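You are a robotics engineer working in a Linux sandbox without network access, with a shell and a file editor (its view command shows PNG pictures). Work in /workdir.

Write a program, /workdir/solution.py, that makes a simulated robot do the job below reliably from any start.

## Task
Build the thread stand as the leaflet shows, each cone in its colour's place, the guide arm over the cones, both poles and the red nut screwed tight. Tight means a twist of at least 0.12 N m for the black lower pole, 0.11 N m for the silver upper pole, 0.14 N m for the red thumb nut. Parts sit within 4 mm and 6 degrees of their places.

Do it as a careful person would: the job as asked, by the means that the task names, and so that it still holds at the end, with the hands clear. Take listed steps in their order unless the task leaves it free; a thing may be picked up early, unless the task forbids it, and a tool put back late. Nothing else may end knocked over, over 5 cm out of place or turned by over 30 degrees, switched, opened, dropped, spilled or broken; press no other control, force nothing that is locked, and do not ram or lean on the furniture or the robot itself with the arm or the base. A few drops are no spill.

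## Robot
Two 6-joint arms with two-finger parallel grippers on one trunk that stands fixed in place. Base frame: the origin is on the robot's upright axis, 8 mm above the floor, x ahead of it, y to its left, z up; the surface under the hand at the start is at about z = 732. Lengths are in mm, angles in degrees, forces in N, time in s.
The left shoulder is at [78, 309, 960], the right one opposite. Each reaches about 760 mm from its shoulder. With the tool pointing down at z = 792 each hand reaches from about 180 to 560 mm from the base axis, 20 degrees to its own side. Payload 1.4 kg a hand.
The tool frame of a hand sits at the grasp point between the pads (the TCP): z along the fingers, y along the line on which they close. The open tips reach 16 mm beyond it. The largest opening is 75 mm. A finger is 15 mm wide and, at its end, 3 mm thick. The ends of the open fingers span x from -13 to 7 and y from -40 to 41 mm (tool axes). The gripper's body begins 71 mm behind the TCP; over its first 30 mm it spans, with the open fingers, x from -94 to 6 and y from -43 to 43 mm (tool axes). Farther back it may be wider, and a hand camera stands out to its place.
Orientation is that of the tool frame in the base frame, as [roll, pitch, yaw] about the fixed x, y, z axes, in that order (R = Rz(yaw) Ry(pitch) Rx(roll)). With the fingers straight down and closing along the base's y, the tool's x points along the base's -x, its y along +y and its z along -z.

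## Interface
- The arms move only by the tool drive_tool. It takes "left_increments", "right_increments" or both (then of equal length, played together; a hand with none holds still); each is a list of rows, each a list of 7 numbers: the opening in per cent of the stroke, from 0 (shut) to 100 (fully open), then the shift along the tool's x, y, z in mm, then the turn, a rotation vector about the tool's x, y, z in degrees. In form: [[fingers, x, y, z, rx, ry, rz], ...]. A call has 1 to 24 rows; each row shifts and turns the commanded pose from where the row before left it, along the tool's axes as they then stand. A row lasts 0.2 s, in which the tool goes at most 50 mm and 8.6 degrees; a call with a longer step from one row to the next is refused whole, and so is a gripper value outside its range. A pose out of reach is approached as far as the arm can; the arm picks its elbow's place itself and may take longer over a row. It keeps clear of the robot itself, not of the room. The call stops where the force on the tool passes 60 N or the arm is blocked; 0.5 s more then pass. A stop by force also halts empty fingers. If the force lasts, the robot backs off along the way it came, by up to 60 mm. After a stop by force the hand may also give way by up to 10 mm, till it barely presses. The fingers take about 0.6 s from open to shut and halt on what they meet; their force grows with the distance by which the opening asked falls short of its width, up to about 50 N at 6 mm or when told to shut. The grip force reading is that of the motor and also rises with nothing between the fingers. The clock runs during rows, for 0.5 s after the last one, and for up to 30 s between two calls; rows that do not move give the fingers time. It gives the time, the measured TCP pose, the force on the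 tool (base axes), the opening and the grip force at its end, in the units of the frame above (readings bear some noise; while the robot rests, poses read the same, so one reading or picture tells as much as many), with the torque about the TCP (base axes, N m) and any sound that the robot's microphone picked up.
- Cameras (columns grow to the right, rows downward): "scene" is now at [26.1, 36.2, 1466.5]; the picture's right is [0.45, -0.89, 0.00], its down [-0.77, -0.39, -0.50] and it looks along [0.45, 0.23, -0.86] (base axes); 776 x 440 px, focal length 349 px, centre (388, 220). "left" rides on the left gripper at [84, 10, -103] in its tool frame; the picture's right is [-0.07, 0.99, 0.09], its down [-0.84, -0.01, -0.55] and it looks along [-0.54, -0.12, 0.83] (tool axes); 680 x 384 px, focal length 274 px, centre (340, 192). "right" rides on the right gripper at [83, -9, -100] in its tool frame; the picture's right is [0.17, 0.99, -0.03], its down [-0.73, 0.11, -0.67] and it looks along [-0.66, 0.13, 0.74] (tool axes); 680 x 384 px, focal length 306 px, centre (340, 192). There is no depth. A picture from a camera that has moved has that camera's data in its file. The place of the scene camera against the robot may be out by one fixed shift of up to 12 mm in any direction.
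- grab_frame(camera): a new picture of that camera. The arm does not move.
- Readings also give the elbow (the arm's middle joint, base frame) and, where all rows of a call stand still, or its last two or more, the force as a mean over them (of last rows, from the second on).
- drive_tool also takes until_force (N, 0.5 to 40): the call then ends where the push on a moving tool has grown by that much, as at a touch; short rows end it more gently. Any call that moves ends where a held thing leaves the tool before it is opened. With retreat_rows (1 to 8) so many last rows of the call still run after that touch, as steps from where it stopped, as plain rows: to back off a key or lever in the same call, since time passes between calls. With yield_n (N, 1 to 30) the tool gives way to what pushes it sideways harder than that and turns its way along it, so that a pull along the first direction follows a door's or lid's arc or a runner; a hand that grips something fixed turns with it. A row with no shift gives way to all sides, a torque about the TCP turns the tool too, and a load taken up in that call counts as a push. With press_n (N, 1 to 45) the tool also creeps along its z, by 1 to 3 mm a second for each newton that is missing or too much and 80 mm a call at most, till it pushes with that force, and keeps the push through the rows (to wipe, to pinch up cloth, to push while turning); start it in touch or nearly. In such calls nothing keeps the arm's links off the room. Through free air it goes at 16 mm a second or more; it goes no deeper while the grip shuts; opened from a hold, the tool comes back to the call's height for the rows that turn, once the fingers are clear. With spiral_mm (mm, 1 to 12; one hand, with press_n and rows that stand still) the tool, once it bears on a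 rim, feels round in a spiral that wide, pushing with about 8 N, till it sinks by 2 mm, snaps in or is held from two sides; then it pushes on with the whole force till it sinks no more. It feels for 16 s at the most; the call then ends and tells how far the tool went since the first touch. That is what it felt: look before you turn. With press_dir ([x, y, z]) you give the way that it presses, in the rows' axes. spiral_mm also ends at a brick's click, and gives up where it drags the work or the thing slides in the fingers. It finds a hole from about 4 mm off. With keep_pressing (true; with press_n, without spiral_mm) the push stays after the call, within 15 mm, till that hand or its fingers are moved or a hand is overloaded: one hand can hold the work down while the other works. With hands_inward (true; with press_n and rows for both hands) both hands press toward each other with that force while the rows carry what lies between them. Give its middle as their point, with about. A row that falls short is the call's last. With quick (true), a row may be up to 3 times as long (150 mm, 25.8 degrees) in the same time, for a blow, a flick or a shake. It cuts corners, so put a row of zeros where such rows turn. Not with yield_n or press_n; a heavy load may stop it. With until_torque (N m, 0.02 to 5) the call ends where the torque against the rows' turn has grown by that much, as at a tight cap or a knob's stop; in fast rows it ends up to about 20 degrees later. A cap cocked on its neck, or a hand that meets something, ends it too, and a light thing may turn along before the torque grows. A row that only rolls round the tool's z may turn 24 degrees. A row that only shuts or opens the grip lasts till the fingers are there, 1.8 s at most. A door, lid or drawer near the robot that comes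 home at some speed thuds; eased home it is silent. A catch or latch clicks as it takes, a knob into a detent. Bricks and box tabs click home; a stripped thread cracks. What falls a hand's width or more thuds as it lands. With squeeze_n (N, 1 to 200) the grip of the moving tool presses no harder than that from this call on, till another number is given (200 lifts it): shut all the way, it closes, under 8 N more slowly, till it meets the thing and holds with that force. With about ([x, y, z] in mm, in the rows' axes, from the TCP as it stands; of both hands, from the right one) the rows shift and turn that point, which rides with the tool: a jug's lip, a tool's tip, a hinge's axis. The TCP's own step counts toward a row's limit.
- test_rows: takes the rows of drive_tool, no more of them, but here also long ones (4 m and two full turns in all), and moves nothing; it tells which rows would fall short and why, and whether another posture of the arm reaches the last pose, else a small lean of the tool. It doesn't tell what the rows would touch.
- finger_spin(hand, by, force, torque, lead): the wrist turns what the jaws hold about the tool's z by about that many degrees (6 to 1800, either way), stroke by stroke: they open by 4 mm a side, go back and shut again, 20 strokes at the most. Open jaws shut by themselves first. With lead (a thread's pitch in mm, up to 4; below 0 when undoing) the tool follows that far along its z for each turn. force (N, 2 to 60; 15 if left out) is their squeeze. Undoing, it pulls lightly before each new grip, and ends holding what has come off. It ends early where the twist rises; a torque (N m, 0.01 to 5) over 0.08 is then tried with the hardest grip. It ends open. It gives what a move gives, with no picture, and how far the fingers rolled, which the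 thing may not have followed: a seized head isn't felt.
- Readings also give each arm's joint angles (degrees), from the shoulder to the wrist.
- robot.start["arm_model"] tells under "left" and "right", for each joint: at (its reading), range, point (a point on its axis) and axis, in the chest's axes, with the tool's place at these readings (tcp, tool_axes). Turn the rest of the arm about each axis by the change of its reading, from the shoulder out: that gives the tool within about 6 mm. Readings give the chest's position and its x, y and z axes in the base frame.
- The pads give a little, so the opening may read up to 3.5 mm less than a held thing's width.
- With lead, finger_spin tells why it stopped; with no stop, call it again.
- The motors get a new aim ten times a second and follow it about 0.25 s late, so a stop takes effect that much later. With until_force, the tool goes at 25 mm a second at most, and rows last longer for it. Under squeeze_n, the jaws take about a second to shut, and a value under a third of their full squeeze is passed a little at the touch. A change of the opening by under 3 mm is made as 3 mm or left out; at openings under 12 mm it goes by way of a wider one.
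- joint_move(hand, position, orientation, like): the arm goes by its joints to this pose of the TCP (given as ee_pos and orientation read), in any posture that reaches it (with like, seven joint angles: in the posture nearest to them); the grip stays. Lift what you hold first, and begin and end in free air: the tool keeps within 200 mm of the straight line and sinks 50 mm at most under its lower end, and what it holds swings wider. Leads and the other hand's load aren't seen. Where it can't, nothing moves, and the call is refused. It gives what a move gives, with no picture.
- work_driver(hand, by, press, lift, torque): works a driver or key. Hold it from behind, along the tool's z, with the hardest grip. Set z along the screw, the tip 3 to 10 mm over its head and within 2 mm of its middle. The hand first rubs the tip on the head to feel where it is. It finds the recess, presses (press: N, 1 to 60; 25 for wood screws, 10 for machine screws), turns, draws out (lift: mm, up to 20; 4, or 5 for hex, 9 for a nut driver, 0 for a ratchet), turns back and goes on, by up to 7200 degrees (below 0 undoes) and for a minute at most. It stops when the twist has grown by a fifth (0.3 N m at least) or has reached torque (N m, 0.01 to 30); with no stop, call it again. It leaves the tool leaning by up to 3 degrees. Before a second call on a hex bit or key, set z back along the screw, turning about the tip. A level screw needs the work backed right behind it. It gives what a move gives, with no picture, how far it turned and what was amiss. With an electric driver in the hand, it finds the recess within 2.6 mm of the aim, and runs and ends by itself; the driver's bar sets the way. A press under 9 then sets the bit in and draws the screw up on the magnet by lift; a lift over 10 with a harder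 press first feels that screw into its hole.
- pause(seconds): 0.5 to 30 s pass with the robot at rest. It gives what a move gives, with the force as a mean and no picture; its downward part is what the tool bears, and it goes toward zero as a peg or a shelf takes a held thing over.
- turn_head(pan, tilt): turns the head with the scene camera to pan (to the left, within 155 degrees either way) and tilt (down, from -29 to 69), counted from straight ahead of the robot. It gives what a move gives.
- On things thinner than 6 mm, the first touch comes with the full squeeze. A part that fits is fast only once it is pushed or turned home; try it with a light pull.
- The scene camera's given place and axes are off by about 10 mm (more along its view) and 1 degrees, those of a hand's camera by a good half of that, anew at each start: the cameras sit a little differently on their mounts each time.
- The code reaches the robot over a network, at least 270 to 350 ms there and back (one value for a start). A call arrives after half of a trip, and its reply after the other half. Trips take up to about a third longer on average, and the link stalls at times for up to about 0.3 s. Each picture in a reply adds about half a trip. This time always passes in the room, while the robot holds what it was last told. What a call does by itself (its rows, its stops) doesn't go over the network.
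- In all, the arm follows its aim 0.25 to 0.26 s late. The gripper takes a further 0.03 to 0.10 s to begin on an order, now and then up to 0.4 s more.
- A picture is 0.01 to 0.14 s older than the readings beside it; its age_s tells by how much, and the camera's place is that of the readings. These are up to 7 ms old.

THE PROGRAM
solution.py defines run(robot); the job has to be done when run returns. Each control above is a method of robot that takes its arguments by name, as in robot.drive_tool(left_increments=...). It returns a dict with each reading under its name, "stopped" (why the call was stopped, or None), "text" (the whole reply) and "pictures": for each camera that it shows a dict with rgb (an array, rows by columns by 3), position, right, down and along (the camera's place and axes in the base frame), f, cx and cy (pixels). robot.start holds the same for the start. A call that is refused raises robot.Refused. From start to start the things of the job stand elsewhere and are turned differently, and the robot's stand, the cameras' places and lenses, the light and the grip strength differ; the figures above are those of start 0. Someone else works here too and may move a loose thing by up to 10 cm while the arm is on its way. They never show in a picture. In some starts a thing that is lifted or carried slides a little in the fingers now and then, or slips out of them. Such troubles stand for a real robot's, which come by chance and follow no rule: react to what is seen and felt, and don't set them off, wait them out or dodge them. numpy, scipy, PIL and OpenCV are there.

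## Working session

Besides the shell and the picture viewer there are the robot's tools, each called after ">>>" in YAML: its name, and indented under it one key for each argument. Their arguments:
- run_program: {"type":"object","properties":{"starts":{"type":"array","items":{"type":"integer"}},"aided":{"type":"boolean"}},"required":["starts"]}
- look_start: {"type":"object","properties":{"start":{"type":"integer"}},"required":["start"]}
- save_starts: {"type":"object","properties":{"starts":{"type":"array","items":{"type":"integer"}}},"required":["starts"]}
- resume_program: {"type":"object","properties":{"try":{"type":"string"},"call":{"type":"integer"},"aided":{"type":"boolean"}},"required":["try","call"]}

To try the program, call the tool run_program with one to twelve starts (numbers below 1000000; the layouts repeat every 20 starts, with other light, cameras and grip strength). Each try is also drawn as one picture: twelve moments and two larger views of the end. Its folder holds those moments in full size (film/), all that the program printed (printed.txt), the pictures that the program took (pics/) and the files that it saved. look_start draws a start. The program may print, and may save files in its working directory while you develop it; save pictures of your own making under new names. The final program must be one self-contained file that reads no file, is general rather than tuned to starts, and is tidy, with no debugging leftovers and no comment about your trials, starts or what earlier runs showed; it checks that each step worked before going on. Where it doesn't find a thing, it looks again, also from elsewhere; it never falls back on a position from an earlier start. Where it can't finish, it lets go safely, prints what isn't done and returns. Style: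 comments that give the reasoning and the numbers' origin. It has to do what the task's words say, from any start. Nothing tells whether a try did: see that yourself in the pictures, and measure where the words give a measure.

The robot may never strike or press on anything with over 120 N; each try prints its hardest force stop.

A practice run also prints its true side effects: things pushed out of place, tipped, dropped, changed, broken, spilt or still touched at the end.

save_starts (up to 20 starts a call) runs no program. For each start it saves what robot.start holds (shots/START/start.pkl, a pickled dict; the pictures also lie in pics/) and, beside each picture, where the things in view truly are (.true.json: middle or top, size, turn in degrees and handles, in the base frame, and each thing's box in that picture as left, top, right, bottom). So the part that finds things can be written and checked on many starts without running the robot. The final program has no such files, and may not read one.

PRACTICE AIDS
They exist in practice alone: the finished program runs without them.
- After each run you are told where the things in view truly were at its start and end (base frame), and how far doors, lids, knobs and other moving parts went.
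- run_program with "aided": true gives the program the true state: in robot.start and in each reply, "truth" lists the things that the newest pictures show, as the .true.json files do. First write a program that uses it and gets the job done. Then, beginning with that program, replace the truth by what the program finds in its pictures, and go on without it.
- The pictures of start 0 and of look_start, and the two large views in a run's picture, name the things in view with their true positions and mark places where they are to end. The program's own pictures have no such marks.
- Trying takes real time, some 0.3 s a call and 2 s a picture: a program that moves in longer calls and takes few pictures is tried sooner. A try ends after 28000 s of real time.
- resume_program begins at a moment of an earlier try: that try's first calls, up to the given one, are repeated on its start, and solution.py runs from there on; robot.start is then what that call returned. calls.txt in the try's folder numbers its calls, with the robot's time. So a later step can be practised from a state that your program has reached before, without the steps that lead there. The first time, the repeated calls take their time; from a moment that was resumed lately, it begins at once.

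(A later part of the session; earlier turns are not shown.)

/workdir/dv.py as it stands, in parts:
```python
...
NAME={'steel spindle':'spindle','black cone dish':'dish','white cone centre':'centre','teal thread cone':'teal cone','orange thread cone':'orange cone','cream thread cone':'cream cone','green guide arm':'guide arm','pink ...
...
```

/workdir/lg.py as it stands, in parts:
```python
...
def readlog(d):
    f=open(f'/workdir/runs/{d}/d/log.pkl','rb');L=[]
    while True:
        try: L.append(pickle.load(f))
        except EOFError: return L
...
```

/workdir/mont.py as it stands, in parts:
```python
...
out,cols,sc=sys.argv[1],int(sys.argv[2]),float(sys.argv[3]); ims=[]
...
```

```bash
cd /workdir; cat src/i_skills.py
```

```text
# ----------------------------------------------------------------------------
# Taking, setting down, inserting and screwing.
# ----------------------------------------------------------------------------
def check_hold(rig, hand):
    """The pads give, so the opening reads up to 3.5 mm less than the part's width."""
    thing = rig.world.held(hand)
    if thing and rig.arms[hand].gap < GRIPS[thing.kind].width * 0.8 - 3.5:
        thing.put(rig.world.table, pose(p=level(thing.pose()[:3, 3])), np.zeros(6))
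        rig.world.miss(thing)
        raise Trouble("the %s slipped out of the fingers" % thing.kind)


def reach_for(rig, hand, thing, tool):
    """Bring the open fingers round a part, looking at it on the way. tool() is the pose for it."""
    world, gap, planned = rig.world, GRIPS[thing.kind].gap, tool()
    rig.park(OTHER[hand])
    rig.fingers(hand, gap)
    if not thing.built:
        look_at(rig, hand, thing, 30, 260)
    for attempt in range(4):
        if thing not in world.things or apart(planned, tool())[0] > 20:
            raise Trouble("the %s is no longer where it was" % thing.kind)
        aim = backed_off(tool())
        rig.go(hand, aim)
        view = rig.look(hand)
        if thing not in view.found and not attempt:
            if not confirm(rig, hand, thing) and thing in world.things and thing.parent is world.table:
                world.dismiss(thing)
        elif thing in world.things and apart(aim, backed_off(tool()))[0] < 4:
            break
    if thing not in world.things or Room(world, hand, [thing], True).along([backed_off(tool()), tool()], gap) < 1:
        raise Trouble("the way to the %s isn't free" % thing.kind)
    if rig.line(hand, between(backed_off(tool()), tool(), 0.3), tool(), step=8):
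        raise Trouble("the hand met something beside the %s" % thing.kind)
    rig.look(hand)
    if thing not in world.things:
        raise Trouble("the %s is no longer where it was" % thing.kind)
    rig.settle(hand, tool(), 0.8, 0.9)


def grasp(rig, hand, thing):
    """Shut slowly at first; at full speed, the pad that arrives first flicks a light part aside."""
    grip = GRIPS[thing.kind]
    rig.fingers(hand, 0, squeeze_n=6)
    if grip.width < 12:     # so nearly shut, the gripper takes up a new squeeze only by way of a wider opening
        rig.fingers(hand, 12, squeeze_n=grip.squeeze)
    rig.fingers(hand, 0, squeeze_n=grip.squeeze)


def take(rig, thing, carry):
    hold, grip = carry.hold, GRIPS[thing.kind]
    hand, arm, yaw = hold.hand, rig.arms[hold.hand], carry.source.ways[hold][1]

    def tool():
        stance = min(stances(thing.pose(), arm.root), key=lambda stance: abs(wrap(stance[0] - yaw)))
        return hold.tool(thing, thing.pose(), *stance)

    reach_for(rig, hand, thing, tool)
    grasp(rig, hand, thing)
    # The pads centre the part between them, and may square one that leans.
    local = inv(arm.pose()) @ thing.pose()
    askew = swing(local[:3, 2], local[:3, 2] * (1, 0, 1)) * (tilt_of(thing.pose()) > 5)
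    local = turned(local, askew / 2, Z * (15 - hold.bite))
    local[1, 3] -= apply(local, (thing.axis + Z * hold.height) * thing.scale())[1]
    thing.put(arm, local, np.zeros(6))
    thing.loosen(thing.doubt(Z * 8, (0.5, 0.2, 0.5), np.add((0.6, 1.0, 0.6), norm(askew) / 2)))
    if abs(carry.source.ways[hold][2]) > FALLEN:
        thing.loosen(thing.leeway())
    rig.holds[hand] = hold
    check_hold(rig, hand)
    stopped = rig.line(hand, shifted(arm.pose(), Z * grip.lift), step=7)
    check_hold(rig, hand)
    if stopped:
        raise Trouble("the %s doesn't come free" % thing.kind)


def over(thing, T, yaw, lean=0.0):
    """The tool pose that brings a held part to T. A round part may head any way, so the hand heads to yaw."""
    local = thing.relative()
    axis = local[:3, 2]
    across = unit(Y - axis * axis[1])
    R = turn(Z * yaw) @ turn(Y * lean) @ np.array([np.cross(across, axis), across, axis])
    if thing.kind == "guide arm":
        R = turn(Z * (heading(T[:3, 0]) - heading(R @ local[:3, 0]))) @ R
    mouth = thing.axis * thing.scale()
    return pose(R, apply(T, mouth) - R @ apply(local, mouth))


def let_go(rig, hand, parent, T):
    """Open the fingers and draw back; the part stays on parent, about at T."""
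    thing = rig.world.held(hand)
    rig.relax(hand)
    rig.fingers(hand, GRIPS[thing.kind].gap)
    thing.put(parent, inv(parent.pose()) @ T, lying(0, thing.kind in CARRIERS or on_its_side(T)))
    thing.loosen(thing.leeway())
    withdraw(rig, hand)


def withdraw(rig, hand):
    rig.line(hand, backed_off(rig.arms[hand].pose()), step=8)


def set_down(rig, hand, stop):
    """Put the held part on the table."""
    world, thing = rig.world, rig.world.held(hand)

    def aim(up):
        T = over(thing, stop.pose, *stop.ways[rig.holds[hand]][1:])
        lowest = apply(T, [*apply(thing.relative(), thing.shape.cloud * thing.scale()), *TIP_CORNERS])[:, 2].min()
        return shifted(T, Z * (world.table_z() + up - lowest))

    rig.go(hand, aim(25))
    rig.look(hand)
    rig.line(hand, aim(5), step=6)
    rig.settle(hand, aim(4), 2, 2)
    rig.line(hand, aim(-2.5), step=2, touching=True)
    check_hold(rig, hand)
    let_go(rig, hand, world.table, stop.pose)
    rig.look(hand)


ENTERED = 3.6       # mm; a part that is caught on the rim seems to sink by up to 3 mm, as the arm bends


def insert(rig, hand, seat, yaw):
    """Line the held part up over its seat, and lower it until it rests there. Returns the cameras that see it."""
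    world, arm, thing = rig.world, rig.arms[hand], rig.world.held(hand)

    def aim(sunk, aside=0.0):
        return shifted(over(thing, seat.pose(thing, sunk), yaw), aside)

    def sunk():
        return (seat.entry() - thing.point(thing.axis))[2]

    def lower(to, aside, step):
        rig.line(hand, aim(to, aside), step=step, touching=True, until_force=22)
        trace(rig, hand, "lower %.0f" % to, thing, seat)

    def stir(to, aside):
        """Circle and rock while pushing; that finds a mouth close by and frees a part that is cocked in it.
        A blocked hand creeps forward by about as much as it lacks in depth, so the aim swings back by that.
        It ends turning clockwise, so as not to undo a thread that has taken. The nut only turns that way,
        as it could take the pole along."""
        T, back, angles = aim(to, aside), ahead * np.clip(to - sunk(), 0, 5), np.arange(0, 1081, 60)
        spins = angles / 135 if thing.kind == "nut" else 4 * np.sin(angles * RAD)
        shifts = [turn(Z * a) @ X * 1.7 - back * np.sin(a * RAD / 6) for a in angles[:-1]] + [-back / 4]
        rig.line(hand, *[shifted(turned(T, -Z * spin, seat.entry()), shift) for spin, shift in zip(spins, shifts)],
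                 step=3.5, touching=True)
        trace(rig, hand, "stir %.0f" % to, thing, seat)

    def enter(attempt):
        """A part that lands on the rim skates forward as the wrist bends, so aim short of the hole.
        Later attempts go round that aim, in case the pictures are a little off."""
        aside = -ahead * (1.1 if attempt or thing.kind == "eyelet" else 0.6)
        aside += 0.45 * np.sqrt(max(attempt - 1, 0)) * turn(Z * 137.5 * attempt) @ ahead
        rig.line(hand, aim(-5, aside), step=5, until_force=22)
        rig.look(hand)
        rig.settle(hand, aim(-3, aside), 0.6)
        trace(rig, hand, "hover", thing, seat)
        lower(min(seat.free + 3, 6), aside, 2)
        if sunk() < ENTERED:
            stir(min(seat.free + 3, 6), aside)

    def push_home():
        """It follows a leaning spindle, which is where it should be at the bottom. The last stretch goes
        in steps, since a hand that is blocked far from its aim would shove the stand away."""
        aside, bottom = level(seat.on.point(seat.at - Z * seat.free) - seat.entry()), seat.free + 3.5
        if sunk() < seat.free - 30:
            lower(seat.free - 12, aside, 5)
            if sunk() > seat.free - 18:
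                rig.aims.pop(hand, None)        # what it lacks here is sag, not pressure
        for to in (bottom - 18, bottom - 9, bottom):
            if to - sunk() < 15 and (to - sunk() > 4 or to == bottom):
                lower(to, aside - ahead, 3)
        if sunk() < seat.free - 1:
            stir(min(bottom, sunk() + 8), aside)

    def beside():
        return norm(level(seat.entry() - thing.point(thing.axis)))

    def thread_holds():
        """A light pull tells whether the thread has taken; a long one would tip the stand."""
        before = sunk()
        rig.line(hand, shifted(arm.pose(), Z * 8), step=2, touching=True)
        look()
        trace(rig, hand, "pulled", thing, seat)
        holds = sunk() > max(before - 2, seat.free - 3) and beside() < 3
        rig.relax(hand)
        return holds

    def look():
        check_hold(rig, hand)
        return [t for camera in cameras for t in rig.look(camera).found]

    def across(y, p, d):
        return abs(abs(wrap(y - yaw)) - 90) / 2 + abs(p - 25) / 2 + d / 4

    rig.go(hand, aim(-18))
    if seat.on.kind == "spindle":
        seat.on.loosen(0.5 * seat.on.leeway()[:, 3:])       # it rocks in its hole
    # The hand's own camera can't tell how far out the part is; the other one, from the side, can.
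    way = [body for T in (aim(seat.free), aim(seat.free / 2), backed_off(aim(seat.free)))
           for body in world.arm_bodies(hand, arm.solve(T), STROKE)]
    cameras, ahead, held = [hand], turn(Z * yaw) @ X, thing.relative()
    if thing.kind not in CONES and watch(rig, OTHER[hand], seat.entry() + Z * 2, across, way):
        cameras.append(OTHER[hand])
    stuck = False
    for attempt in range(10):
        if attempt:
            follow_stand(world, rig.picture("scene"))
        if seat.on not in look() and seat.on.kind in CARRIERS and seat.on not in rig.look("scene").found:
            raise Trouble("the %s isn't where it was" % seat.on.kind)
        if apart(held, thing.relative())[1] > 18 and not stuck:
            raise Trouble("the %s has turned in the fingers" % thing.kind)
        if stuck:
            stir(min(seat.free + 3.5, sunk() + 6), 0)
        else:
            enter(attempt)
        if seat.free > 5 and sunk() > ENTERED:
            push_home()
        rig.relax(hand)
        if seat.on.kind == "guide arm":
            seat.on.loosen(0.1 * seat.on.leeway()[:, 5:])       # the poles twist a little under a push
        look()
        trace(rig, hand, "rest", thing, seat)
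        # The nut hardly sinks, but the stud's chamfer centres it.
        short = 2.2 if thing.kind == "nut" and beside() < 1 else np.clip(0.6 * seat.free, 1.3, 3)
        near = beside() < np.clip(0.8 * seat.free, 2, 9)
        if near and -short < sunk() - seat.free < 2.5 + 0.1 * seat.free:
            return cameras
        if thing.kind in THREADS and sunk() > seat.free - 3 and thread_holds():
            return cameras
        # One that sticks part way in is cocked; the new pictures tell how to straighten it.
        stuck = near and 2.2 < sunk() < seat.free and attempt % 3 < 2
        if not stuck or attempt == 9:
            rig.line(hand, shifted(arm.pose(), Z * (max(sunk(), 0) + 9)), step=5)
        if attempt % 2:
            thing.loosen(thing.leeway())        # it may have slid in the fingers
    raise Trouble("the %s doesn't find its seat" % thing.kind)


def leave(rig, hand, seat, cameras):
    """Let go of a part in its seat, and see that it stays there."""
    world, thing = rig.world, rig.world.held(hand)
    T = seat.pose(thing, seat.free)
    thing.built = True
    let_go(rig, hand, seat.on.root(), T)
    if seat.free > 10:      # it went down so far on its pin that it can't have come off
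        rig.look(hand)
        trace(rig, hand, "left", thing, seat)
        return
    thing.loosen(lying(1.5, height=1))
    seen = [thing in rig.look(camera).found for camera in cameras]
    trace(rig, hand, "left", thing, seat)
    if not any(seen) and not confirm(rig, hand, thing):
        world.forget(thing)
        raise Trouble("the %s doesn't show in its seat" % thing.kind)
    off = norm((thing.pose() - seat.pose(thing, seat.free))[:3, 3] * (1, 1, thing.kind not in THREADS))
    if off > max(2.8, seat.free - 1):
        thing.built = False
        raise Trouble("the %s sits beside its seat" % thing.kind)


def twist(rig, hand, thing, by, down=0.0, **options):
    """Turn the hand clockwise about a part's axis. Returns the torque against it at the end, in N m."""
    T, about, count = shifted(rig.arms[hand].pose(), -Z * down), thing.pose()[:3, 3], int(abs(by) / 7) + 1
    rig.line(hand, *[turned(T, -Z * by * (i + 1) / count, about) for i in range(count)], touching=down > 0, **options)
    lever = rig.arms[hand].pose()[:3, 3] - about
    return rig.reply[hand + "_ft_torque"][2] + np.cross(lever / 1000, rig.reply[hand + "_force"])[2]


LEAD = 1.25         # mm a turn: the studs are M8
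TIGHT = 0.2         # N m beyond the arm's friction: the task's 0.11 to 0.14, and room for the reading's error
DRAG = 1.3          # degrees by which tightening the nut takes the guide arm along


def screw(rig, thing, seat, short=-np.inf):
    """Turn a part that sits on its thread until it is down and tight, or only until it is short mm from that."""
    follow_stand(rig.world, rig.picture("scene"))
    hold, first, last = plan_strokes(rig.world, thing)
    hand, arm, grip, friction = hold.hand, rig.arms[hold.hand], GRIPS[thing.kind], seat.friction
    debug("strokes", (hold, first, last))

    def tool():
        return hold.tool(thing, thing.pose(), first)

    def left_to_go():
        return seat.depth - (seat.entry() - thing.pose()[:3, 3])[2]

    def regrip(sunk):
        rig.relax(hand)
        rig.fingers(hand, grip.width + 13)
        twist(rig, hand, thing, wrap(yaw_of(arm.pose()) - first))
        thing.local = shifted(thing.local, -Z * np.clip(left_to_go(), 0, sunk))
        thing.loosen(lying(0, height=0.3))
        rig.look(hand)
        rig.settle(hand, tool(), 1.2, 1.6)

    def tighten():
        """A stop on torque lets the arm spring back, which can undo the thread. So end with
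        small steps that only go forward; the pads slip before anything can strip. Returns the twist reached."""
        twists = []
        while len(twists) < 8 and (len(twists) < 2 or min(twists[-2:]) < 1.4 * TIGHT):
            twists.append(twist(rig, hand, thing, 5) - np.median(friction))
        debug(" final", np.array(twists), left_to_go(), np.median(friction))
        return sorted(twists[-4:])[-2]

    reach_for(rig, hand, thing, tool)
    lead, stalls, idle, slips = LEAD * (first - last) / 360, 2 * (thing.twist is not None), 0, 0
    for stroke in range(int((max(left_to_go(), 0) + 6) / lead) + 12):
        if left_to_go() < short:
            break
        if not stroke:
            grasp(rig, hand, thing)
        down = (stalls > 1 or idle > 3) and left_to_go() < 2
        squeeze = min(grip.squeeze + 9 * (slips + down), HARD)
        if rig.fingers(hand, 0, squeeze_n=squeeze) < 0.8 * grip.width - 3.5:
            raise Trouble("the %s isn't between the fingers" % thing.kind)
        if down:
            # Poor pads slip on a thin pole before the reading is sure. The nut is twice as wide,
            # and the twist that it is given later passes through both poles.
            reached, slips = tighten(), slips + 1
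            enough = TIGHT * (1.4 if squeeze < 50 else 1)
            if reached > enough or (slips > 3 and thing.kind != "nut" and left_to_go() < 1):
                thing.twist, local = reached, inv(thing.parent.pose()) @ seat.pose(thing, seat.depth)
                thing.put(thing.parent, local, lying(0.2, 0, 0.3, 0.2))
                break
            stalls, idle = 1, 2
            regrip(0)
            continue
        # A light push lets the thread take.
        torque = twist(rig, hand, thing, first - last, 3.0 * (stroke < 2 and left_to_go() > 2), until_torque=0.25)
        stalls = stalls + 1 if rig.reply["stopped"] or torque > np.median(friction) + TIGHT else 0
        debug(" stroke", stroke, "%.2f %.1f" % (torque, left_to_go()), thing.match, rig.reply["stopped"])
        idle += left_to_go() < 0.1
        if not stalls and left_to_go() > 1:
            friction.append(torque)
        regrip(lead)
    else:
        raise Trouble("the %s doesn't get tight" % thing.kind)
    rig.fingers(hand, grip.gap)
    withdraw(rig, hand)


def skew(rig, guide):
    """How far the guide arm's bar is turned from the row of cones. That shows best from above, to the head."""
    guide.parent.loosen(lying(0.2, 0.6, 0))
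    if not fit_swing(rig.world, overlook(rig), guide) and not confirm(rig, nearest_hand(guide.pose()[:3, 3]), guide):
        raise Trouble("the guide arm doesn't show over the cones")
    debug(" skew", wrap(heading(guide.relative()[:3, 0])))
    return wrap(heading(guide.relative()[:3, 0]))


def pinch(rig, guide, swing_by):
    """Swing the guide arm by shutting the fingers lightly where its bar or its spoke should be."""
    confirm(rig, nearest_hand(guide.pose()[:3, 3]), guide)
    hand, tool = plan_pinch(rig.world, guide, swing_by)
    rig.park(OTHER[hand])
    rig.fingers(hand, STROKE)
    rig.go(hand, backed_off(tool))
    rig.line(hand, tool, step=8)
    rig.look(hand)
    rig.settle(hand, tool, 0.5)
    for opening in (55, 40, 28, 0, 45):
        rig.fingers(hand, opening, squeeze_n=6)
    withdraw(rig, hand)


def square(rig, guide):
    """The guide arm swings freely until the nut is tight, so set it straight just before.
    At its ends, a degree makes 2 mm. A pinch is good to about that, so less is asked with each."""
    for allowed in (0.7, 0.8, 0.9, 1.0, 1.2, 1.4, 1.7, 2, 4):
        off = skew(rig, guide) - DRAG
        if abs(off) < allowed:
            return
        with suppress(NoWay):
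            pinch(rig, guide, -off)
    raise Trouble("the guide arm stays askew")
```

```bash
cd /workdir; cat src/b_shapes.py; sed -n 1,40p src/a_geom.py; grep -n "^def \|^class " src/a_geom.py
```

```text
class Shape:
    """Solids, and the edges by which a camera knows them: the sides of round solids,
    circles (r, z, x, y) and straight lines. Faint edges help a fit but prove nothing."""

    def __init__(self, solids, sides=(), circles=(), lines=(), faint=(), step=5.0):
        self.solids, self.lines = solids, [(np.array(line, float), True) for line in lines]
        self.sides = [(s, True) for s in sides] + [(s, False) for s in faint if isinstance(s, Round)]
        self.circles = [(c, True) for c in circles] + [(c, False) for c in faint if not isinstance(c, Round)]
        self.clouds = [s.cloud(step) for s in solids]
        self.cloud = np.vstack(self.clouds)
        self.low, self.high = self.cloud.min(0), self.cloud.max(0)
        self.middle = (self.low + self.high) / 2
        self.radius = norm(self.cloud - self.middle, axis=1).max()

    def distance(self, P):
        return np.min([s.distance(P) for s in self.solids], axis=0)

    def hides(self, P, eye, grow):
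        hidden = np.zeros(len(P), bool)
        near = norm(np.cross(unit(P - eye), self.middle - eye), axis=1) < self.radius + grow + 1
        if near.any():
            hidden[near] = np.any([s.hides(P[near], eye, grow) for s in self.solids], axis=0)
        return hidden

    def edges(self, eye, pixel):
        """Points on the edges as seen from eye, their tangents, and which must show.
        pixel is the size of one in mm; circles of only a few are left out."""
        lines, found, step = list(self.lines), [], max(3.5 * pixel, self.radius / 22)
        for s, sure in self.sides:
            e = eye - s.at
            graze = (s.r0 + s.slope * (e[2] - s.z0)) / max(np.hypot(e[0], e[1]), 1e-6)
            if abs(graze) < 0.95:
                for a in np.arctan2(e[1], e[0]) + np.array([-1, 1]) * np.arccos(graze):
                    out = np.array([np.cos(a), np.sin(a), 0])
                    lines.append((s.at + [out * s.r0 + Z * s.z0, out * s.r1 + Z * s.z1], sure))
        for (a, b), sure in lines:
            n = int(norm(b - a) / step) + 1
            found.append((a + np.outer((np.arange(n) + 0.5) / n, b - a), np.tile(unit(b - a), (n, 1)), [sure] * n))
        for (r, z, *at), sure in self.circles:
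            P = ring(r, z, int(max(np.clip(3 * r / pixel, 10, 20), 2 * np.pi * r / step)) * (r > min(2 * pixel, 6)))
            found.append((P + [*(at or (0, 0)), 0], np.cross(Z, P) / r, np.full(len(P), sure)))
        return [np.concatenate(column) for column in zip(*found)]


def rim(outline, heights, trim=4.0):
    """The straight edges of an outline at some heights, without their rounded corners."""
    lines = []
    for a, b in zip(np.array(outline, float), np.roll(outline, -1, axis=0)):
        lines += [((*(a + trim * unit(b - a)), z), (*(b - trim * unit(b - a)), z)) for z in heights]
    return lines


def lathe(profile, sides, circles, faint=(), faint_sides=()):
    solids = [Round(*piece) for piece in profile]
    return Shape(solids, [solids[i] for i in sides], circles, (), [*faint, *(solids[i] for i in faint_sides)], 4.0)


# ----------------------------------------------------------------------------
# The kit, measured by fitting these outlines to close pictures. A kit's size
# differs by some percent as a whole; that factor is estimated with the poses.
# Each part's origin is in the middle of its underside, z up.
# ----------------------------------------------------------------------------
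FOOT_TOP, BOSS_TOP, STUD_TOP = 18.7, 28.4, 40.0
FOOT_HOLES = [(k * 84.2, -27.5) for k in (-1, 0, 1)]     # left to right, as the leaflet shows them
FOOT_STUD = (0.0, 45.9)
RACK_TOP, RACK_BLOCK_TOP = 20.9, 45.4
RACK_SPINDLES = [(x, -2.3, 7.5) for x in (-71.7, -23.9, 23.9)]
GUIDE_TOP, GUIDE_HUB_TOP = 4.4, 18.5
GUIDE_HOLES = [(k * 84.2, -36.8) for k in (-1, 0, 1)]
GUIDE_HUB = (0.0, 36.8)
LOWER_SHOULDER, LOWER_TOP = 119.0, 130.0
UPPER_SHOULDER, UPPER_TOP = 99.3, 128.0
SPINDLE_LENGTH, EYELET_STEM = 104.5, 4.3
SPINDLE_REST, CENTRE_REST, CONE_REST = 3.4, 36.0, 22.8      # heights over the foot's underside, once built
# How far a screwed part goes down over its stud, and how much of that takes turning.
THREADS = {"lower pole": (11.6, 4.0), "upper pole": (9.4, 3.4), "nut": (9.6, 7.9)}
LEAFLET_UP = np.array([0, np.sin(30 * RAD), np.cos(30 * RAD)])   # it leans back by 30 degrees


def foot_shape():
    outline = [(-129.2, -68.9), (129.2, -68.9), (129.2, 10.6), (28.7, 67.9), (-28.7, 67.9), (-129.2, 10.6)]
    boss = Round(13.0, FOOT_TOP, 10.4, BOSS_TOP, *FOOT_STUD)
    stud = Round(3.3, BOSS_TOP, 3.3, STUD_TOP, *FOOT_STUD)
    return Shape([slab(outline, 0, FOOT_TOP), boss, stud], [stud], [(3.6, FOOT_TOP, *at) for at in FOOT_HOLES],
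                 rim(outline, (0.3, FOOT_TOP)),
                 [(13.0, FOOT_TOP, *FOOT_STUD), (10.4, BOSS_TOP, *FOOT_STUD), (2.9, STUD_TOP, *FOOT_STUD)], step=7.0)


def rack_shape():
    board = [(-100.4, -98.0), (100.4, -98.0), (100.4, 98.0), (-100.4, 98.0)]
    block = [(-88.9, -15.7), (41.2, -15.7), (41.2, 11.2), (-88.9, 11.2)]
    return Shape([slab(board, 0, RACK_TOP), slab(block, RACK_TOP, RACK_BLOCK_TOP)], (),
                 [(4.3, RACK_TOP, x, -69.2) for x, _, _ in RACK_SPINDLES],
                 rim(board, (0, RACK_TOP)) + rim(block, (RACK_TOP, RACK_BLOCK_TOP))[:2], step=8.0)


def guide_shape():
    hub = Round(10.3, 0, 10.3, GUIDE_HUB_TOP, *GUIDE_HUB)
    outline = [(-7.5, 30), (-7.5, -26.2), (-97.6, -26.2), (-97.6, -47.4), (97.6, -47.4), (97.6, -26.2),
               (7.5, -26.2), (7.5, 30)]
    return Shape([box(-97.6, 97.6, -47.4, -26.2, 0, GUIDE_TOP), box(-7.5, 7.5, -28, 30, 0, GUIDE_TOP), hub], [hub],
                 [(4.3, GUIDE_TOP, *at) for at in GUIDE_HOLES]
                 + [(r, z, *GUIDE_HUB) for r, z in ((10.3, GUIDE_HUB_TOP), (3.8, GUIDE_HUB_TOP), (10.3, 0.2))],
                 rim(outline, (0, GUIDE_TOP))[:-2], step=4.0)


def on_leaflet(points):
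    """Points given across and up the sheet, in the leaflet's frame."""
    points = np.array(points, float)
    return points[:, :1] * X + points[:, 1:] * LEAFLET_UP


def leaflet_shape():
    sheet = on_leaflet([(-223.5, 6), (223.5, 6), (223.5, 324.5), (-223.5, 324.5)])
    plan = on_leaflet([(114, 29.5), (206.5, 29.5), (206.5, 58.5), (170, 79.5), (150, 79.5), (114, 58.5)])
    lines = [line for corners in (sheet, plan) for line in zip(corners, np.roll(corners, -1, axis=0))]
    return Shape([Hull([*sheet, (-223.5, 165, 0), (223.5, 165, 0)])], lines=lines, step=14.0)


CONE = lathe([(25.5, 0, 25.0, 9.6), (27.5, 9.6, 21.5, 93.2), (21.5, 93.2, 13.8, 98.0), (13.8, 98.0, 13.0, 104.8)],
             [1], [(27.5, 9.6), (21.5, 93.2), (10.4, 104.8)], [(13.8, 98.0), (13.0, 104.8)])
SHAPES = {
    "foot": foot_shape(), "rack": rack_shape(), "guide arm": guide_shape(), "leaflet": leaflet_shape(),
    "teal cone": CONE, "orange cone": CONE, "cream cone": CONE,
    "dish": lathe([(37.0, 0, 37.0, 3.5), (10.1, 3.5, 10.1, 16.5)], [], [(37.0, 0), (37.0, 3.5)],
                  [(10.1, 16.5), (4.0, 16.5)]),
    "centre": lathe([(20.2, 0, 15.1, 28.4)], [], [(15.1, 28.4), (3.8, 28.4)], [(20.2, 0)], [0]),
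    "eyelet": lathe([(3.8, 0, 3.8, 4.3), (6.9, 4.3, 6.9, 13.0)], [1], [(6.9, 4.3), (6.9, 13.0)],
                    [(3.8, 0), (2.5, 13.6), (2.5, -0.1)], [0]),
    "nut": lathe([(8.0, 0, 8.0, 5.1), (14.5, 5.1, 14.5, 15.6)], [1], [(14.5, 5.1), (14.5, 15.6), (3.6, 15.6)],
                 [(8.0, 0)], [0]),
    "spindle": lathe([(3.7, 0, 3.7, SPINDLE_LENGTH)], [0], [], [(3.7, 0.6), (3.7, SPINDLE_LENGTH - 0.6)]),
    "lower pole": lathe([(8.25, 0, 8.25, LOWER_SHOULDER), (3.65, LOWER_SHOULDER, 3.65, LOWER_TOP)], [0, 1],
                        [(8.25, 0), (8.25, LOWER_SHOULDER)], [(3.65, LOWER_TOP - 0.6)]),
    "upper pole": lathe([(7.5, 0, 7.5, UPPER_SHOULDER), (3.65, UPPER_SHOULDER, 3.65, UPPER_TOP)], [0, 1],
                        [], [(7.5, 0), (7.5, UPPER_SHOULDER), (3.65, UPPER_TOP - 0.6)]),
}
CONES = ("teal cone", "orange cone", "cream cone")
STEEL = ("spindle", "upper pole")


def finger_shape(side):
    """A finger in tool axes, its pad at y = 0: a triangular plate, straight on the camera's
    side. Its outline was triangulated from pictures at different openings."""
    cuts = [(15.0, -5.3, 0, 2.8), (-12.2, -29.5, 1, 7.7), (-44.8, -62.0, 4, 21.5), (-57.0, -94.0, 5, 23.0)]
    solids = [Hull([(x, side * y, z) for z, back, *faces in pair for x in (back, 5.4) for y in faces])
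              for pair in zip(cuts, cuts[1:])]
    line = np.array([(5.3, 21.5, -44.8), (5.3, 7.7, -12.2), (5.4, 2.75, 15.1), (5.1, 0.2, 14.7), (-5.3, 0.15, 14.8),
                     (-17.8, 0.2, 1.0), (-36.2, 1.4, -19.2)]) * [1, side, 1]
    return Shape(solids, lines=list(zip(line, line[1:])), step=9.0)


# The rest of the robot, from the task's figures and from pictures of it; a little generous.
FINGERS = {side: finger_shape(side) for side in (-1, 1)}
PALM = Shape([box(-95, 8, -50, 50, -82, -55), Round(31, -190, 31, -82, -44, 0)], step=14.0)
HOUSING = Shape([Hull([(x, y, z) for x, z in ((88.5, -105), (102.5, -121.5), (82, -138.5), (68, -122))
                       for y in (-25, 25)]), box(-15, 75, -13, 13, -130, -117)], step=10.0)     # the camera on its rod
WRIST = Shape([box(-105, -30, -33, 33, 20, 106), box(-45, 38, -42, 42, -38, 45)], step=22.0)
FOREARM = Shape([box(-98, 35, -45, 45, -40, 70), box(-95, -25, -36, 36, 70, 245)], step=25.0)
UPPER_ARM = Shape([Round(52, -40, 48, 264)], step=28.0)
TRUNK = Shape([box(-80, 160, -450, 450, 865, 895), Round(40, 895, 40, 1400, -45, 0),
               Round(55, 895, 55, 1010, 60, 300), Round(55, 895, 55, 1010, 60, -300)], step=18.0)
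TIP_CORNERS = [(-5.3, 0, 15), (5.4, 0, 15)]
STROKE = 75.0
"""Builds the three-cone thread stand as its leaflet shows.

The arms' readings are some millimetres and degrees off, and the parts fit with less play than that.
So one estimate holds the errors of both arms and all cameras together with the poses of the parts,
and every picture improves it by fitting the parts' outlines to the edges that it shows. Each part is
carried by a free way, lined up under two cameras, felt into its seat and looked at there. A step that
fails is repeated after a new look around.
"""
import itertools
from contextlib import suppress
from typing import NamedTuple

import cv2
import numpy as np
from scipy.spatial import ConvexHull
from scipy.spatial.transform import Rotation

# ----------------------------------------------------------------------------
# Frames. A pose is a 4 x 4 matrix; lengths are in mm and angles in degrees.
# ----------------------------------------------------------------------------
X, Y, Z = np.eye(3)
RAD = np.pi / 180
norm = np.linalg.norm


def unit(v):
    return np.asarray(v, float) / np.maximum(norm(v, axis=-1, keepdims=True), 1e-9)


def turn(vector):
    """The rotation matrix of a rotation vector."""
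    return cv2.Rodrigues(np.asarray(vector, float) * RAD)[0]


def turn_of(R):
    """The rotation vector of a rotation matrix."""
    return Rotation.from_matrix(R).as_rotvec() / RAD


def swing(a, b):
26:def unit(v):
30:def turn(vector):
35:def turn_of(R):
40:def swing(a, b):
48:def pose(R=np.eye(3), p=(0, 0, 0)):
54:def inv(T):
58:def apply(T, points):
62:def shifted(T, by):
66:def turned(T, vector, about):
71:def between(A, B, share):
76:def apart(A, B):
81:def level(v):
85:def heading(v):
89:def wrap(angle):
93:def tilt_of(T):
100:class Round:
134:class Hull:
162:def ring(r, z, n):
167:def slab(outline, z0, z1):
171:def box(x0, x1, y0, y1, z0, z1):
```

```bash
cd /workdir; cat full.py rr.py dl.py; sed -n '/def on_plane/,/^class Outline/p' src/d_world.py
```

```text
"""practice wrapper round core.build: log, overlays, checkpoints"""
import sys; sys.path.insert(0,'/workdir')
from dv import *
from rec import Rec
import core,traceback,builtins
S={}
def debug(*a):
    print(S['rig'].robot.n,*a,file=S['f'],flush=True)
def trace(rig,h,tag,thing,seat):
    r=rig.reply;extra=[l for l in r['text'].split('\n') if not l.startswith(('left','right','chest','head','t:')) and l.strip()]
    debug('  ',tag,turn(-Z*yaw_of(rig.arms[h].pose()))@(thing.point(thing.axis)-seat.entry()),'m %.2f'%(thing.match or 0),'F',r[h+'_force'],r[h+'_finger_gap'])
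core.trace=trace;core.debug=debug;core.print=lambda *a:debug('!!',*a)
_ku=core.keep_up
def ku(w,v):
    before=list(w.things);f=_ku(w,v)
    if S:
        cv2.imwrite(f"d/o{S['rig'].robot.n:04d}.jpg",overlay(w,v),[1,88])
        gone=[(t.kind,t.pose()[:2,3].round().tolist()) for t in before if t not in w.things]
        if gone or not f: debug('forgot',gone,'found',len(f))
    return f
core.keep_up=ku
_rf=core.refit
def rf(w,v,t):
    A=t.pose();m=t.support;ok=_rf(w,v,t)
    if ok and S and (t.parent is not w.table or apart(A,t.pose())[0]>4): debug('refit',t.kind,'%.1f mm %.1f deg'%apart(A,t.pose()),'%.2f>%.2f'%(m,t.support))
    return ok
core.refit=rf
_call=Rig.call
def call(self,c,**k):
    s=_call(self,c,**k);extra=[l for l in self.reply['text'].split('\n') if not l.startswith(('left','right','chest','head','t:')) and l.strip()]
    if extra: debug('  >',' | '.join(extra)[:160])
    return s
Rig.call=call
def ck(name):
    rig=S['rig'];robot=rig.robot;rig.robot=None;pickle.dump((robot.n,rig,S['res']),open(f'd/ck_{robot.n}.pkl','wb'));rig.robot=robot
    debug('== done',name,'t=%.0f'%rig.reply['t'],'real %.0f cpu %.0f'%(time.time()-S['t0'],time.process_time()))
class Enough(Exception): pass
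def memo(f):
    def g(rig,*a,**k):
        i=S['i'];S['i']+=1
        if i<len(S['res']): return S['res'][i]
        if i>=S['upto']: raise Enough
        r=f(rig,*a,**k);S['res'].append(r)
        if i==0: debug(r,[(k,len(rig.world.all(k))) for k in KIT if len(rig.world.all(k))!=KIT[k]],'foot',rig.world.one('foot').pose()[:3,3],'size',rig.world.belief.x[rig.world.size])
        ck('%d %s'%(i,' '.join(getattr(x,'__name__',None) or getattr(x,'kind','') for x in a[:2])));return r
    return g
core.persist=memo(core.persist)
def start(robot,path=None,upto=99):
    if path:
        n,rig,res=pickle.load(open(path,'rb'));rig.robot=Rec(robot,n)
        for t in rig.world.things: t.shape=SHAPES[t.kind]
    else: rig=Rig(Rec(robot));res=[]
    S.update(rig=rig,res=res,i=0,f=open('d/out.txt','w'),t0=time.time(),upto=upto);return rig
def go(robot,path=None,upto=99):
    rig=start(robot,path,upto)
    try:
        for _ in build(rig): pass
        debug('BUILT');print('built')
    except Enough: pass
    except Exception as e: debug('FAILED',traceback.format_exc()[-900:]);print('failed',S['i'],repr(e)[:150])
    try: clear_hands(rig,True);overlook(rig)
    except Exception as e: debug('END',repr(e))
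    ck('end')
# forced slips, for practice: DROPS = step numbers in which the first carry loses its part
DROPS=set();RND=[None]
_play=Rig.play;_take=core.take;_go=Rig.go
def take(rig,thing,carry):
    _take(rig,thing,carry)
    if S['i']-1 in DROPS: DROPS.discard(S['i']-1);S['armed']=carry.hold.hand
def go_(self,hand,T):
    S['going']=True
    try: return _go(self,hand,T)
    finally: S['going']=False
def play(self,hand,rows,**o):
    if S.get('armed')==hand and S.get('going') and self.world.held(hand):
        S['armed']=None
        if RND[0] is None: RND[0]=np.random.default_rng(int(self.world.table_z()*1000))
        k=max(1,int(len(rows)*RND[0].uniform(0.15,0.9)));_play(self,hand,rows[:k]+[[min(100,self.arms[hand].gap/0.75+35)]+r[1:] for r in rows[k:k+1]+[[0]*7]*2]);_play(self,hand,[[0]*7])
        t=self.world.held(hand);debug('DROP',t.kind,t.pose()[:3,3]-Z*self.world.table_z());return 'dropped'
    return _play(self,hand,rows,**o)
core.take=take;Rig.play=play;Rig.go=go_
def drops(robot,steps,upto=99,path=None):
    DROPS.update(steps);go(robot,path,upto)
"""replay a logged run from a checkpoint with the present code; hooks may watch"""
import sys;sys.path[:0]=['/workdir']
import os,full,core,mock
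from dv import *
def rerun(d,n,stop=1e9):
    os.makedirs('/tmp/rr/d',exist_ok=True);os.chdir('/tmp/rr')
    M=mock.Mock(d);M.i=[i for i,l in enumerate(M.L) if l[0]==n][-1];M.L=[l for l in M.L if l[0]<=stop]
    try: full.go(M,f'/workdir/runs/{d}/d/ck_{n}.pkl')
    except mock.Done as e: print('done',e)
    os.chdir('/workdir');return full.S['rig']
"""compact story of the steps with a drop or trouble, with the true pose of the part"""
import sys,re;sys.path[:0]=['/workdir']
from lg import *
def story(d,limit=40,only=None):
    L=readlog(d[5:]);lines=[];tr={};state={};hist={}
    for n,name,kw,r in L: hist[n]=r.get('truth',[])
    txt=re.sub(r'\n \[',' [',open(d+'/d/out.txt').read());kind=None;out=[];prev=None
    for l in txt.split('\n'):
        m=re.match(r'(\d+) +(.*)',l)
        if not m: continue
        n,s=int(m[1]),m[2]
        if s.startswith('== done'):
            if any('!!' in o for o in out) and (only is None or s.split()[2] in only): print(d[-3:],s[8:28],':',' ; '.join(out[:limit]))
            out=[];continue
        if re.match('refit|lower \d|stir|hover|stroke|final|> heard|pulled|skew|pinch',s): continue
        s=re.sub(r'(\d)\.\d+ ',r'\1 ',s) if not s.startswith('exam') else s
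        s=re.sub(r'(\d\d)\.\d*',r'\1',s);s=re.sub(r"Hold\(hand='(.)\w+', height=([\d.]+), bite=[\d.]+, pitch=(-?\d+), side=(\w+)\)",r'\1 h\2 p\3',s)
        s=re.sub(r'Trying again: (the )?|array|np.float64|; the commanded.*|arm was stopped: ','',s);s=re.sub(r' +',' ',s).replace('[ ','[')
        if s!=prev: out.append('%d %s'%(n,s[:90]))
        prev=s
if __name__=='__main__':
    for d in sorted(glob.glob(f'runs/{sys.argv[1]}*')): story(d,int(sys.argv[2]) if len(sys.argv)>2 else 40,sys.argv[3:] or None)
    def on_plane(self, uv, z):
        """Where the rays through these pixels meet a level plane."""
        C = self.camera.pose()
        flat = (np.asarray(uv, float) - self.centre) / self.f
        ray = np.concatenate([flat, np.ones_like(flat[..., :1])], -1) @ C[:3, :3].T
        return C[:3, 3] + ray * (z - C[2, 3]) / np.minimum(ray[..., 2:], -1e-3)

    def edge_maps(self):
        """For eight directions, how clearly an edge crosses each pixel that way (0 to 1)."""
        if self.maps is None:
            soft = cv2.GaussianBlur(self.rgb, (0, 0), 1.0)
            gx, gy = cv2.Sobel(soft, -1, 1, 0, scale=1 / 8), cv2.Sobel(soft, -1, 0, 1, scale=1 / 8)
            xx, xy, yy = (np.einsum("ijk,ijk->ij", a, b) for a, b in ((gx, gx), (gx, gy), (gy, gy)))
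            power = xx + yy + 1e-6
            strength = np.sqrt(power) / (np.sqrt(power) + 2 * self.grain) * power / (power + 0.3 * self.grain ** 2)
            c, s = (xx - yy) / power, 2 * xy / power
            self.maps = np.array([cv2.GaussianBlur(strength * np.maximum(c * np.cos(a) + s * np.sin(a), 0) ** 2,
                                                   (0, 0), 0.8) for a in np.arange(8, dtype=np.float32) * np.pi / 4])
        return self.maps

    def nearest_edges(self, uv, normals, reach):
        """For each point, how far along its normal the likeliest edge is, and a weight for it."""
        along = np.arange(-2.5 * reach - 2, 2.5 * reach + 2.01, 0.5)
        line = uv[:, None] + along[:, None] * normals[:, None]
        beside = normals[:, None, ::-1] * [1, -1]
        profile = np.mean([cv2.remap(self.smooth, (line + k * beside).astype(np.float32), None, cv2.INTER_LINEAR,
                                     borderMode=cv2.BORDER_REPLICATE) for k in (-1, 0, 1)], axis=0)
        slope = norm(profile[:, 4:] - profile[:, :-4], axis=2) / self.grain
        left, mid, right, along = slope[:, :-2], slope[:, 1:-1], slope[:, 2:], along[3:-3]
        merit = (mid > left) * (mid >= right) * (mid > 1.8) * np.minimum(mid, 12) * np.exp(-0.5 * (along / reach) ** 2)
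        best = np.arange(len(uv)), merit.argmax(1)
        left, mid, right, found = left[best], mid[best], right[best], merit[best] > 0
        offset = along[best[1]] + 0.25 * (left - right) / np.minimum(left - 2 * mid + right, -1e-6)
        return np.where(found, offset, 0), np.where(found, np.minimum(mid / 7, 1), 0)


class Outline:
```

```bash
cd /workdir; grep -B3 "slipped" runs/0{0,1,2}*/d/out.txt runs/030*/d/out.txt 2>/dev/null | grep -v "^runs/018" | cut -c1-170 | head -70; grep -l slipped runs/*/printed.txt; cat lg.py rec.py; sed -n 1,60p dv.py
```

```text
--
runs/019_start120/d/out.txt-412    left [ -0.13   1.48 -88.42] m 0.98 F [2.6, -0.1, -2.3] 38.4
runs/019_start120/d/out.txt-412 == done 10 fit_part dish t=754 real 685 cpu 58
runs/019_start120/d/out.txt-413 centre [319.02 316.05 734.45] 8 Hold(hand='right', height=12, bite=0, pitch=48, side=None) True
runs/019_start120/d/out.txt:425 !! Trying again: the centre slipped out of the fingers
--
runs/027_start200/d/out.txt-409 == done 10 fit_part dish t=702 real 584 cpu 47
runs/027_start200/d/out.txt-410 dish [282.52 522.91 734.94] 36 Hold(hand='left', height=9, bite=0, pitch=51, side=None) True
runs/027_start200/d/out.txt-423   > stopped in row 5 (left hand): the held thing left the tool; the commanded pose is now the measured one
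runs/027_start200/d/out.txt:423 !! Trying again: the dish slipped out of the fingers
runs/028_start301/printed.txt
runs/031_start436/printed.txt
from dv import *
import sys
def readlog(d):
    f=open(f'/workdir/runs/{d}/d/log.pkl','rb');L=[]
    while True:
        try: L.append(pickle.load(f))
        except EOFError: return L
def follow(logs,h,lo=0,hi=1e9):
    C=None
    for n,name,kw,r in logs:
        if name=='start':
            if C is None: C=read_pose(r,h)
            continue
        if name=='grab_frame': continue
        rows=kw.get(h+'_increments',[])
        for row in rows: C=C@pose(turn(row[4:]),row[1:4])
        T=read_pose(r,h)
        if lo<=n<=hi and (rows or name=='pause'): print(n,name[:5],len(rows),'q',joints_for(h,T),'q-cmd',joints_for(h,T)-joints_for(h,C),'p-cmd',T[:3,3]-C[:3,3])
if __name__=='__main__':
    follow(sum([readlog(d) for d in sys.argv[1].split(',')],[]),sys.argv[2],*map(int,sys.argv[3:]))
"""practice harness: records calls, saves pictures/overlays, checkpoints"""
import os,pickle,time,cv2,numpy as np
class Rec:
    def __init__(s,robot,n0=0,verbose=False):
        s.robot=robot;s.start=robot.start;s.Refused=robot.Refused;s.n=n0;s.verbose=verbose;os.makedirs('d',exist_ok=True);s.log=open('d/log.pkl','wb');s.dump('start',{},robot.start)
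    def dump(s,name,kw,r):
        r=dict(r);P={}
        for c,p in r.get('pictures',{}).items():
            P[c]=dict(p);P[c]['rgb']=f'd/{s.n:04d}_{c}.png';cv2.imwrite(P[c]['rgb'],p['rgb'][...,::-1])
        r['pictures']=P;pickle.dump((s.n,name,kw,r),s.log);s.log.flush()
    def __getattr__(s,name):
        def f(**kw):
            r=getattr(s.robot,name)(**kw);s.n+=1;s.dump(name,kw,r);return r
        return f
def save(rig,name):
    robot=rig.robot;rig.robot=None;pickle.dump((robot.n,rig),open(f'd/ck_{name}.pkl','wb'));rig.robot=robot;print('checkpoint',name,robot.n)
def load(robot,path):
    n,rig=pickle.load(open(path,'rb'));rig.robot=Rec(robot,n);return rig
def say(rig,h,tag=''):
    r=rig.reply;extra=[l for l in r['text'].split('\n') if not l.startswith(('left','right','chest','head','t:')) and l.strip()]
    print(rig.robot.n,tag,'p',rig.arms[h].pose()[:3,3]-[0,0,rig.world.table_z()],'F',r[h+'_force'],r[h+'_ft_torque'],'gap',r[h+'_finger_gap'],r[h+'_finger_force'],r['stopped'] or '',' | '.join(extra)[:300])
def show(rig,v,tag=''):
    import dv;cv2.imwrite(f'd/o{rig.robot.n:04d}{tag}.png',dv.overlay(rig.world,v))
import os; os.environ['OMP_NUM_THREADS']='1'; os.environ['OPENBLAS_NUM_THREADS']='1'
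from core import *
import pickle,glob,time,sys
np.set_printoptions(precision=2,suppress=True,linewidth=170)
NAME={'steel spindle':'spindle','black cone dish':'dish','white cone centre':'centre','teal thread cone':'teal cone','orange thread cone':'orange cone','cream thread cone':'cream cone','green guide arm':'guide arm','pink thread eyelet':'eyelet','black lower pole':'lower pole','silver upper pole':'upper pole','parts rack':'rack','thread stand foot':'foot','red thumb nut':'nut'}
def overlay(w,v,sc=2):
    im=cv2.resize(v.rgb[...,::-1].astype(np.uint8),None,fx=sc,fy=sc,interpolation=cv2.INTER_CUBIC);B=w.blockers()
    for t in w.things:
        o=w.outline(v,t,B)
        if o:
            for u in v.project(t.point(o.points)): cv2.circle(im,tuple(np.round(((u+.5)*sc-.5)*8).astype(int).tolist()),6,(0,255,255) if (t.match or 0)>=.55 else (0,0,255),-1,cv2.LINE_AA,3)
    return im
def compare(w,T):
    E=[];miss=[]
    for t in T:
        c=[x.point(x.shape.middle)-t['centre'] for x in w.all(NAME[t['name']])]
        e=min(c,key=norm) if c else None
        if e is None or norm(e)>45: miss.append(NAME[t['name']])
        else: E.append(e)
    return np.array(E),miss
```

```bash
cd /workdir; cat > p.py <<'E'
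from lg import *
import re
for d in sorted(glob.glob('runs/031*')):
    L=readlog(d[5:]);txt=open(d+'/d/out.txt').read()
    for m in re.finditer(r'(\d+) DROP ([a-z ]+) \[(.*?)\]',txt):
        n=int(m[1]);kind=m[2]
        for k,name,kw,r in L:
            if k>n and name=='grab_frame' and kw['camera']=='scene':
                tr=[t for t in r.get('truth',[]) if NAME.get(t['name'])==kind]
                print(d[-3:],n,kind,np.array(m[3].split(),float).round(),k,[(np.round(t['centre']).tolist(),np.round(t['size']).tolist(),t.get('turn') or t.get('yaw')) for t in tr if t['size'][2]<95])
                break
print(L[0][3]['truth'][0])
E
python3 p.py
```

```text
421 94 lower pole [704.  59. 195.] 98 []
422 92 lower pole [555. 116.  61.] 95 []
422 279 spindle [473. -61.  63.] 283 []
422 345 spindle [581. -30. 212.] 349 []
423 88 lower pole [638. -11.  59.] 92 []
424 86 lower pole [603.  15. 109.] 90 []
424 289 spindle [470. -98.  56.] 293 []
424 347 spindle [ 508. -273.  185.] 350 []
425 136 lower pole [561. -40.  66.] 139 []
425 309 spindle [486. -81.  74.] 313 []
425 362 spindle [443. -60. 181.] 365 []
425 483 spindle [506. 112.  59.] 487 []
426 93 lower pole [678. -29. 260.] 97 []
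426 274 spindle [457.  73.  45.] 278 []
426 341 spindle [ 479. -181.  141.] 345 []
426 467 spindle [600.  80. 185.] 470 []
428 88 lower pole [589. -59.  63.] 91 []
428 259 spindle [519. -68.  70.] 263 []
428 341 spindle [ 547. -169.  124.] 344 []
436 90 lower pole [ 656. -178.  186.] 93 []
436 423 spindle [ 476. -148.   69.] 427 []
436 476 spindle [ 480. -311.  167.] 479 []
{'name': 'steel spindle', 'centre': [406.0, -238.0, 796.0], 'size': [8.0, 8.0, 104.0], 'yaw': 84.0, 'tilt': 0, 'foot_top_z': [745.0, 848.0]}
```

```bash
cd /workdir; cat > p.py <<'E'
from lg import *
import re
for d in sorted(glob.glob('runs/031*')):
    L=readlog(d[5:]);txt=open(d+'/d/out.txt').read();last=None
    for k,name,kw,r in L:
        tr=[(t['name'][:7],np.round(t['centre']).astype(int).tolist(),int(t['yaw']),t['tilt']) for t in r.get('truth',[]) if NAME.get(t['name']) in('spindle','lower pole') and t['tilt']>40 and t['centre'][2]<800]
        if name=='grab_frame' and kw['camera']=='scene' and tr and tr!=last: print(d[-3:],k,tr);last=tr
E
python3 p.py; cat mont.py
```

```text
421 98 [('black l', [566, 29, 741], -61, 90)]
422 349 [('steel s', [437, 107, 758], -123, 90)]
423 103 [('black l', [552, -26, 756], -131, 90)]
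423 135 [('black l', [480, -326, 16], 138, 90)]
424 293 [('steel s', [801, -250, 752], -27, 90)]
424 294 [('steel s', [816, -258, 752], -27, 90)]
424 350 [('steel s', [816, -258, 752], -27, 90), ('steel s', [444, -285, 786], 18, 74)]
424 390 [('steel s', [816, -258, 752], -27, 90), ('steel s', [445, -284, 786], 23, 74)]
424 448 [('steel s', [816, -258, 752], -27, 90), ('steel s', [459, -259, 772], -117, 90)]
425 313 [('steel s', [499, -83, 755], 156, 90)]
425 365 [('steel s', [499, -83, 755], 156, 90), ('steel s', [354, -130, 736], 120, 90)]
425 433 [('steel s', [499, -83, 755], 156, 90), ('steel s', [464, -64, 788], 86, 180)]
425 487 [('steel s', [499, -83, 755], 156, 90), ('steel s', [501, 122, 755], -168, 90)]
425 534 [('steel s', [499, -83, 755], 156, 90), ('steel s', [498, 102, 788], -90, 180)]
426 278 [('steel s', [461, 56, 757], 25, 90)]
426 345 [('steel s', [461, 56, 757], 25, 90), ('steel s', [420, -139, 759], 11, 90)]
426 450 [('steel s', [461, 56, 757], 25, 90)]
426 470 [('steel s', [600, 87, 739], 176, 90), ('steel s', [599, -61, 739], -119, 90)]
426 547 [('steel s', [600, 87, 739], 176, 90), ('steel s', [513, 238, 790], -89, 180)]
428 263 [('steel s', [509, -63, 755], -52, 78)]
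428 344 [('steel s', [509, -63, 755], -52, 78), ('steel s', [403, -125, 765], -102, 90)]
428 408 [('steel s', [509, -63, 755], -52, 78), ('steel s', [404, -124, 765], -102, 90)]
436 427 [('steel s', [480, -135, 760], -42, 90)]
436 479 [('steel s', [480, -135, 760], -42, 90), ('steel s', [-89, -346, 1], -41, 90)]
436 527 [('steel s', [481, -135, 760], -42, 90), ('steel s', [-89, -346, 1], -41, 90)]
import sys,cv2,numpy as np
# mont.py out cols scale files...
out,cols,sc=sys.argv[1],int(sys.argv[2]),float(sys.argv[3]); ims=[]
for f in sys.argv[4:]:
    crop=None
    if '@' in f: f,c=f.split('@'); crop=[int(v) for v in c.split(',')]
    import glob; f=sorted(glob.glob(f))[0]; im=cv2.imread(f)
    if crop: im=im[crop[1]:crop[3],crop[0]:crop[2]]
    im=cv2.resize(im,None,fx=sc,fy=sc,interpolation=cv2.INTER_CUBIC if sc>1 else cv2.INTER_AREA)
    cv2.putText(im,f.split('/')[-1][:-4],(4,14),0,0.45,(0,255,255),1); ims.append(im)
H=max(i.shape[0] for i in ims);W=max(i.shape[1] for i in ims)
M=np.zeros((H*-(-len(ims)//cols),W*cols,3),np.uint8)
for k,im in enumerate(ims): M[k//cols*H:k//cols*H+im.shape[0],k%cols*W:k%cols*W+im.shape[1]]=im
cv2.imwrite(out,M)
```

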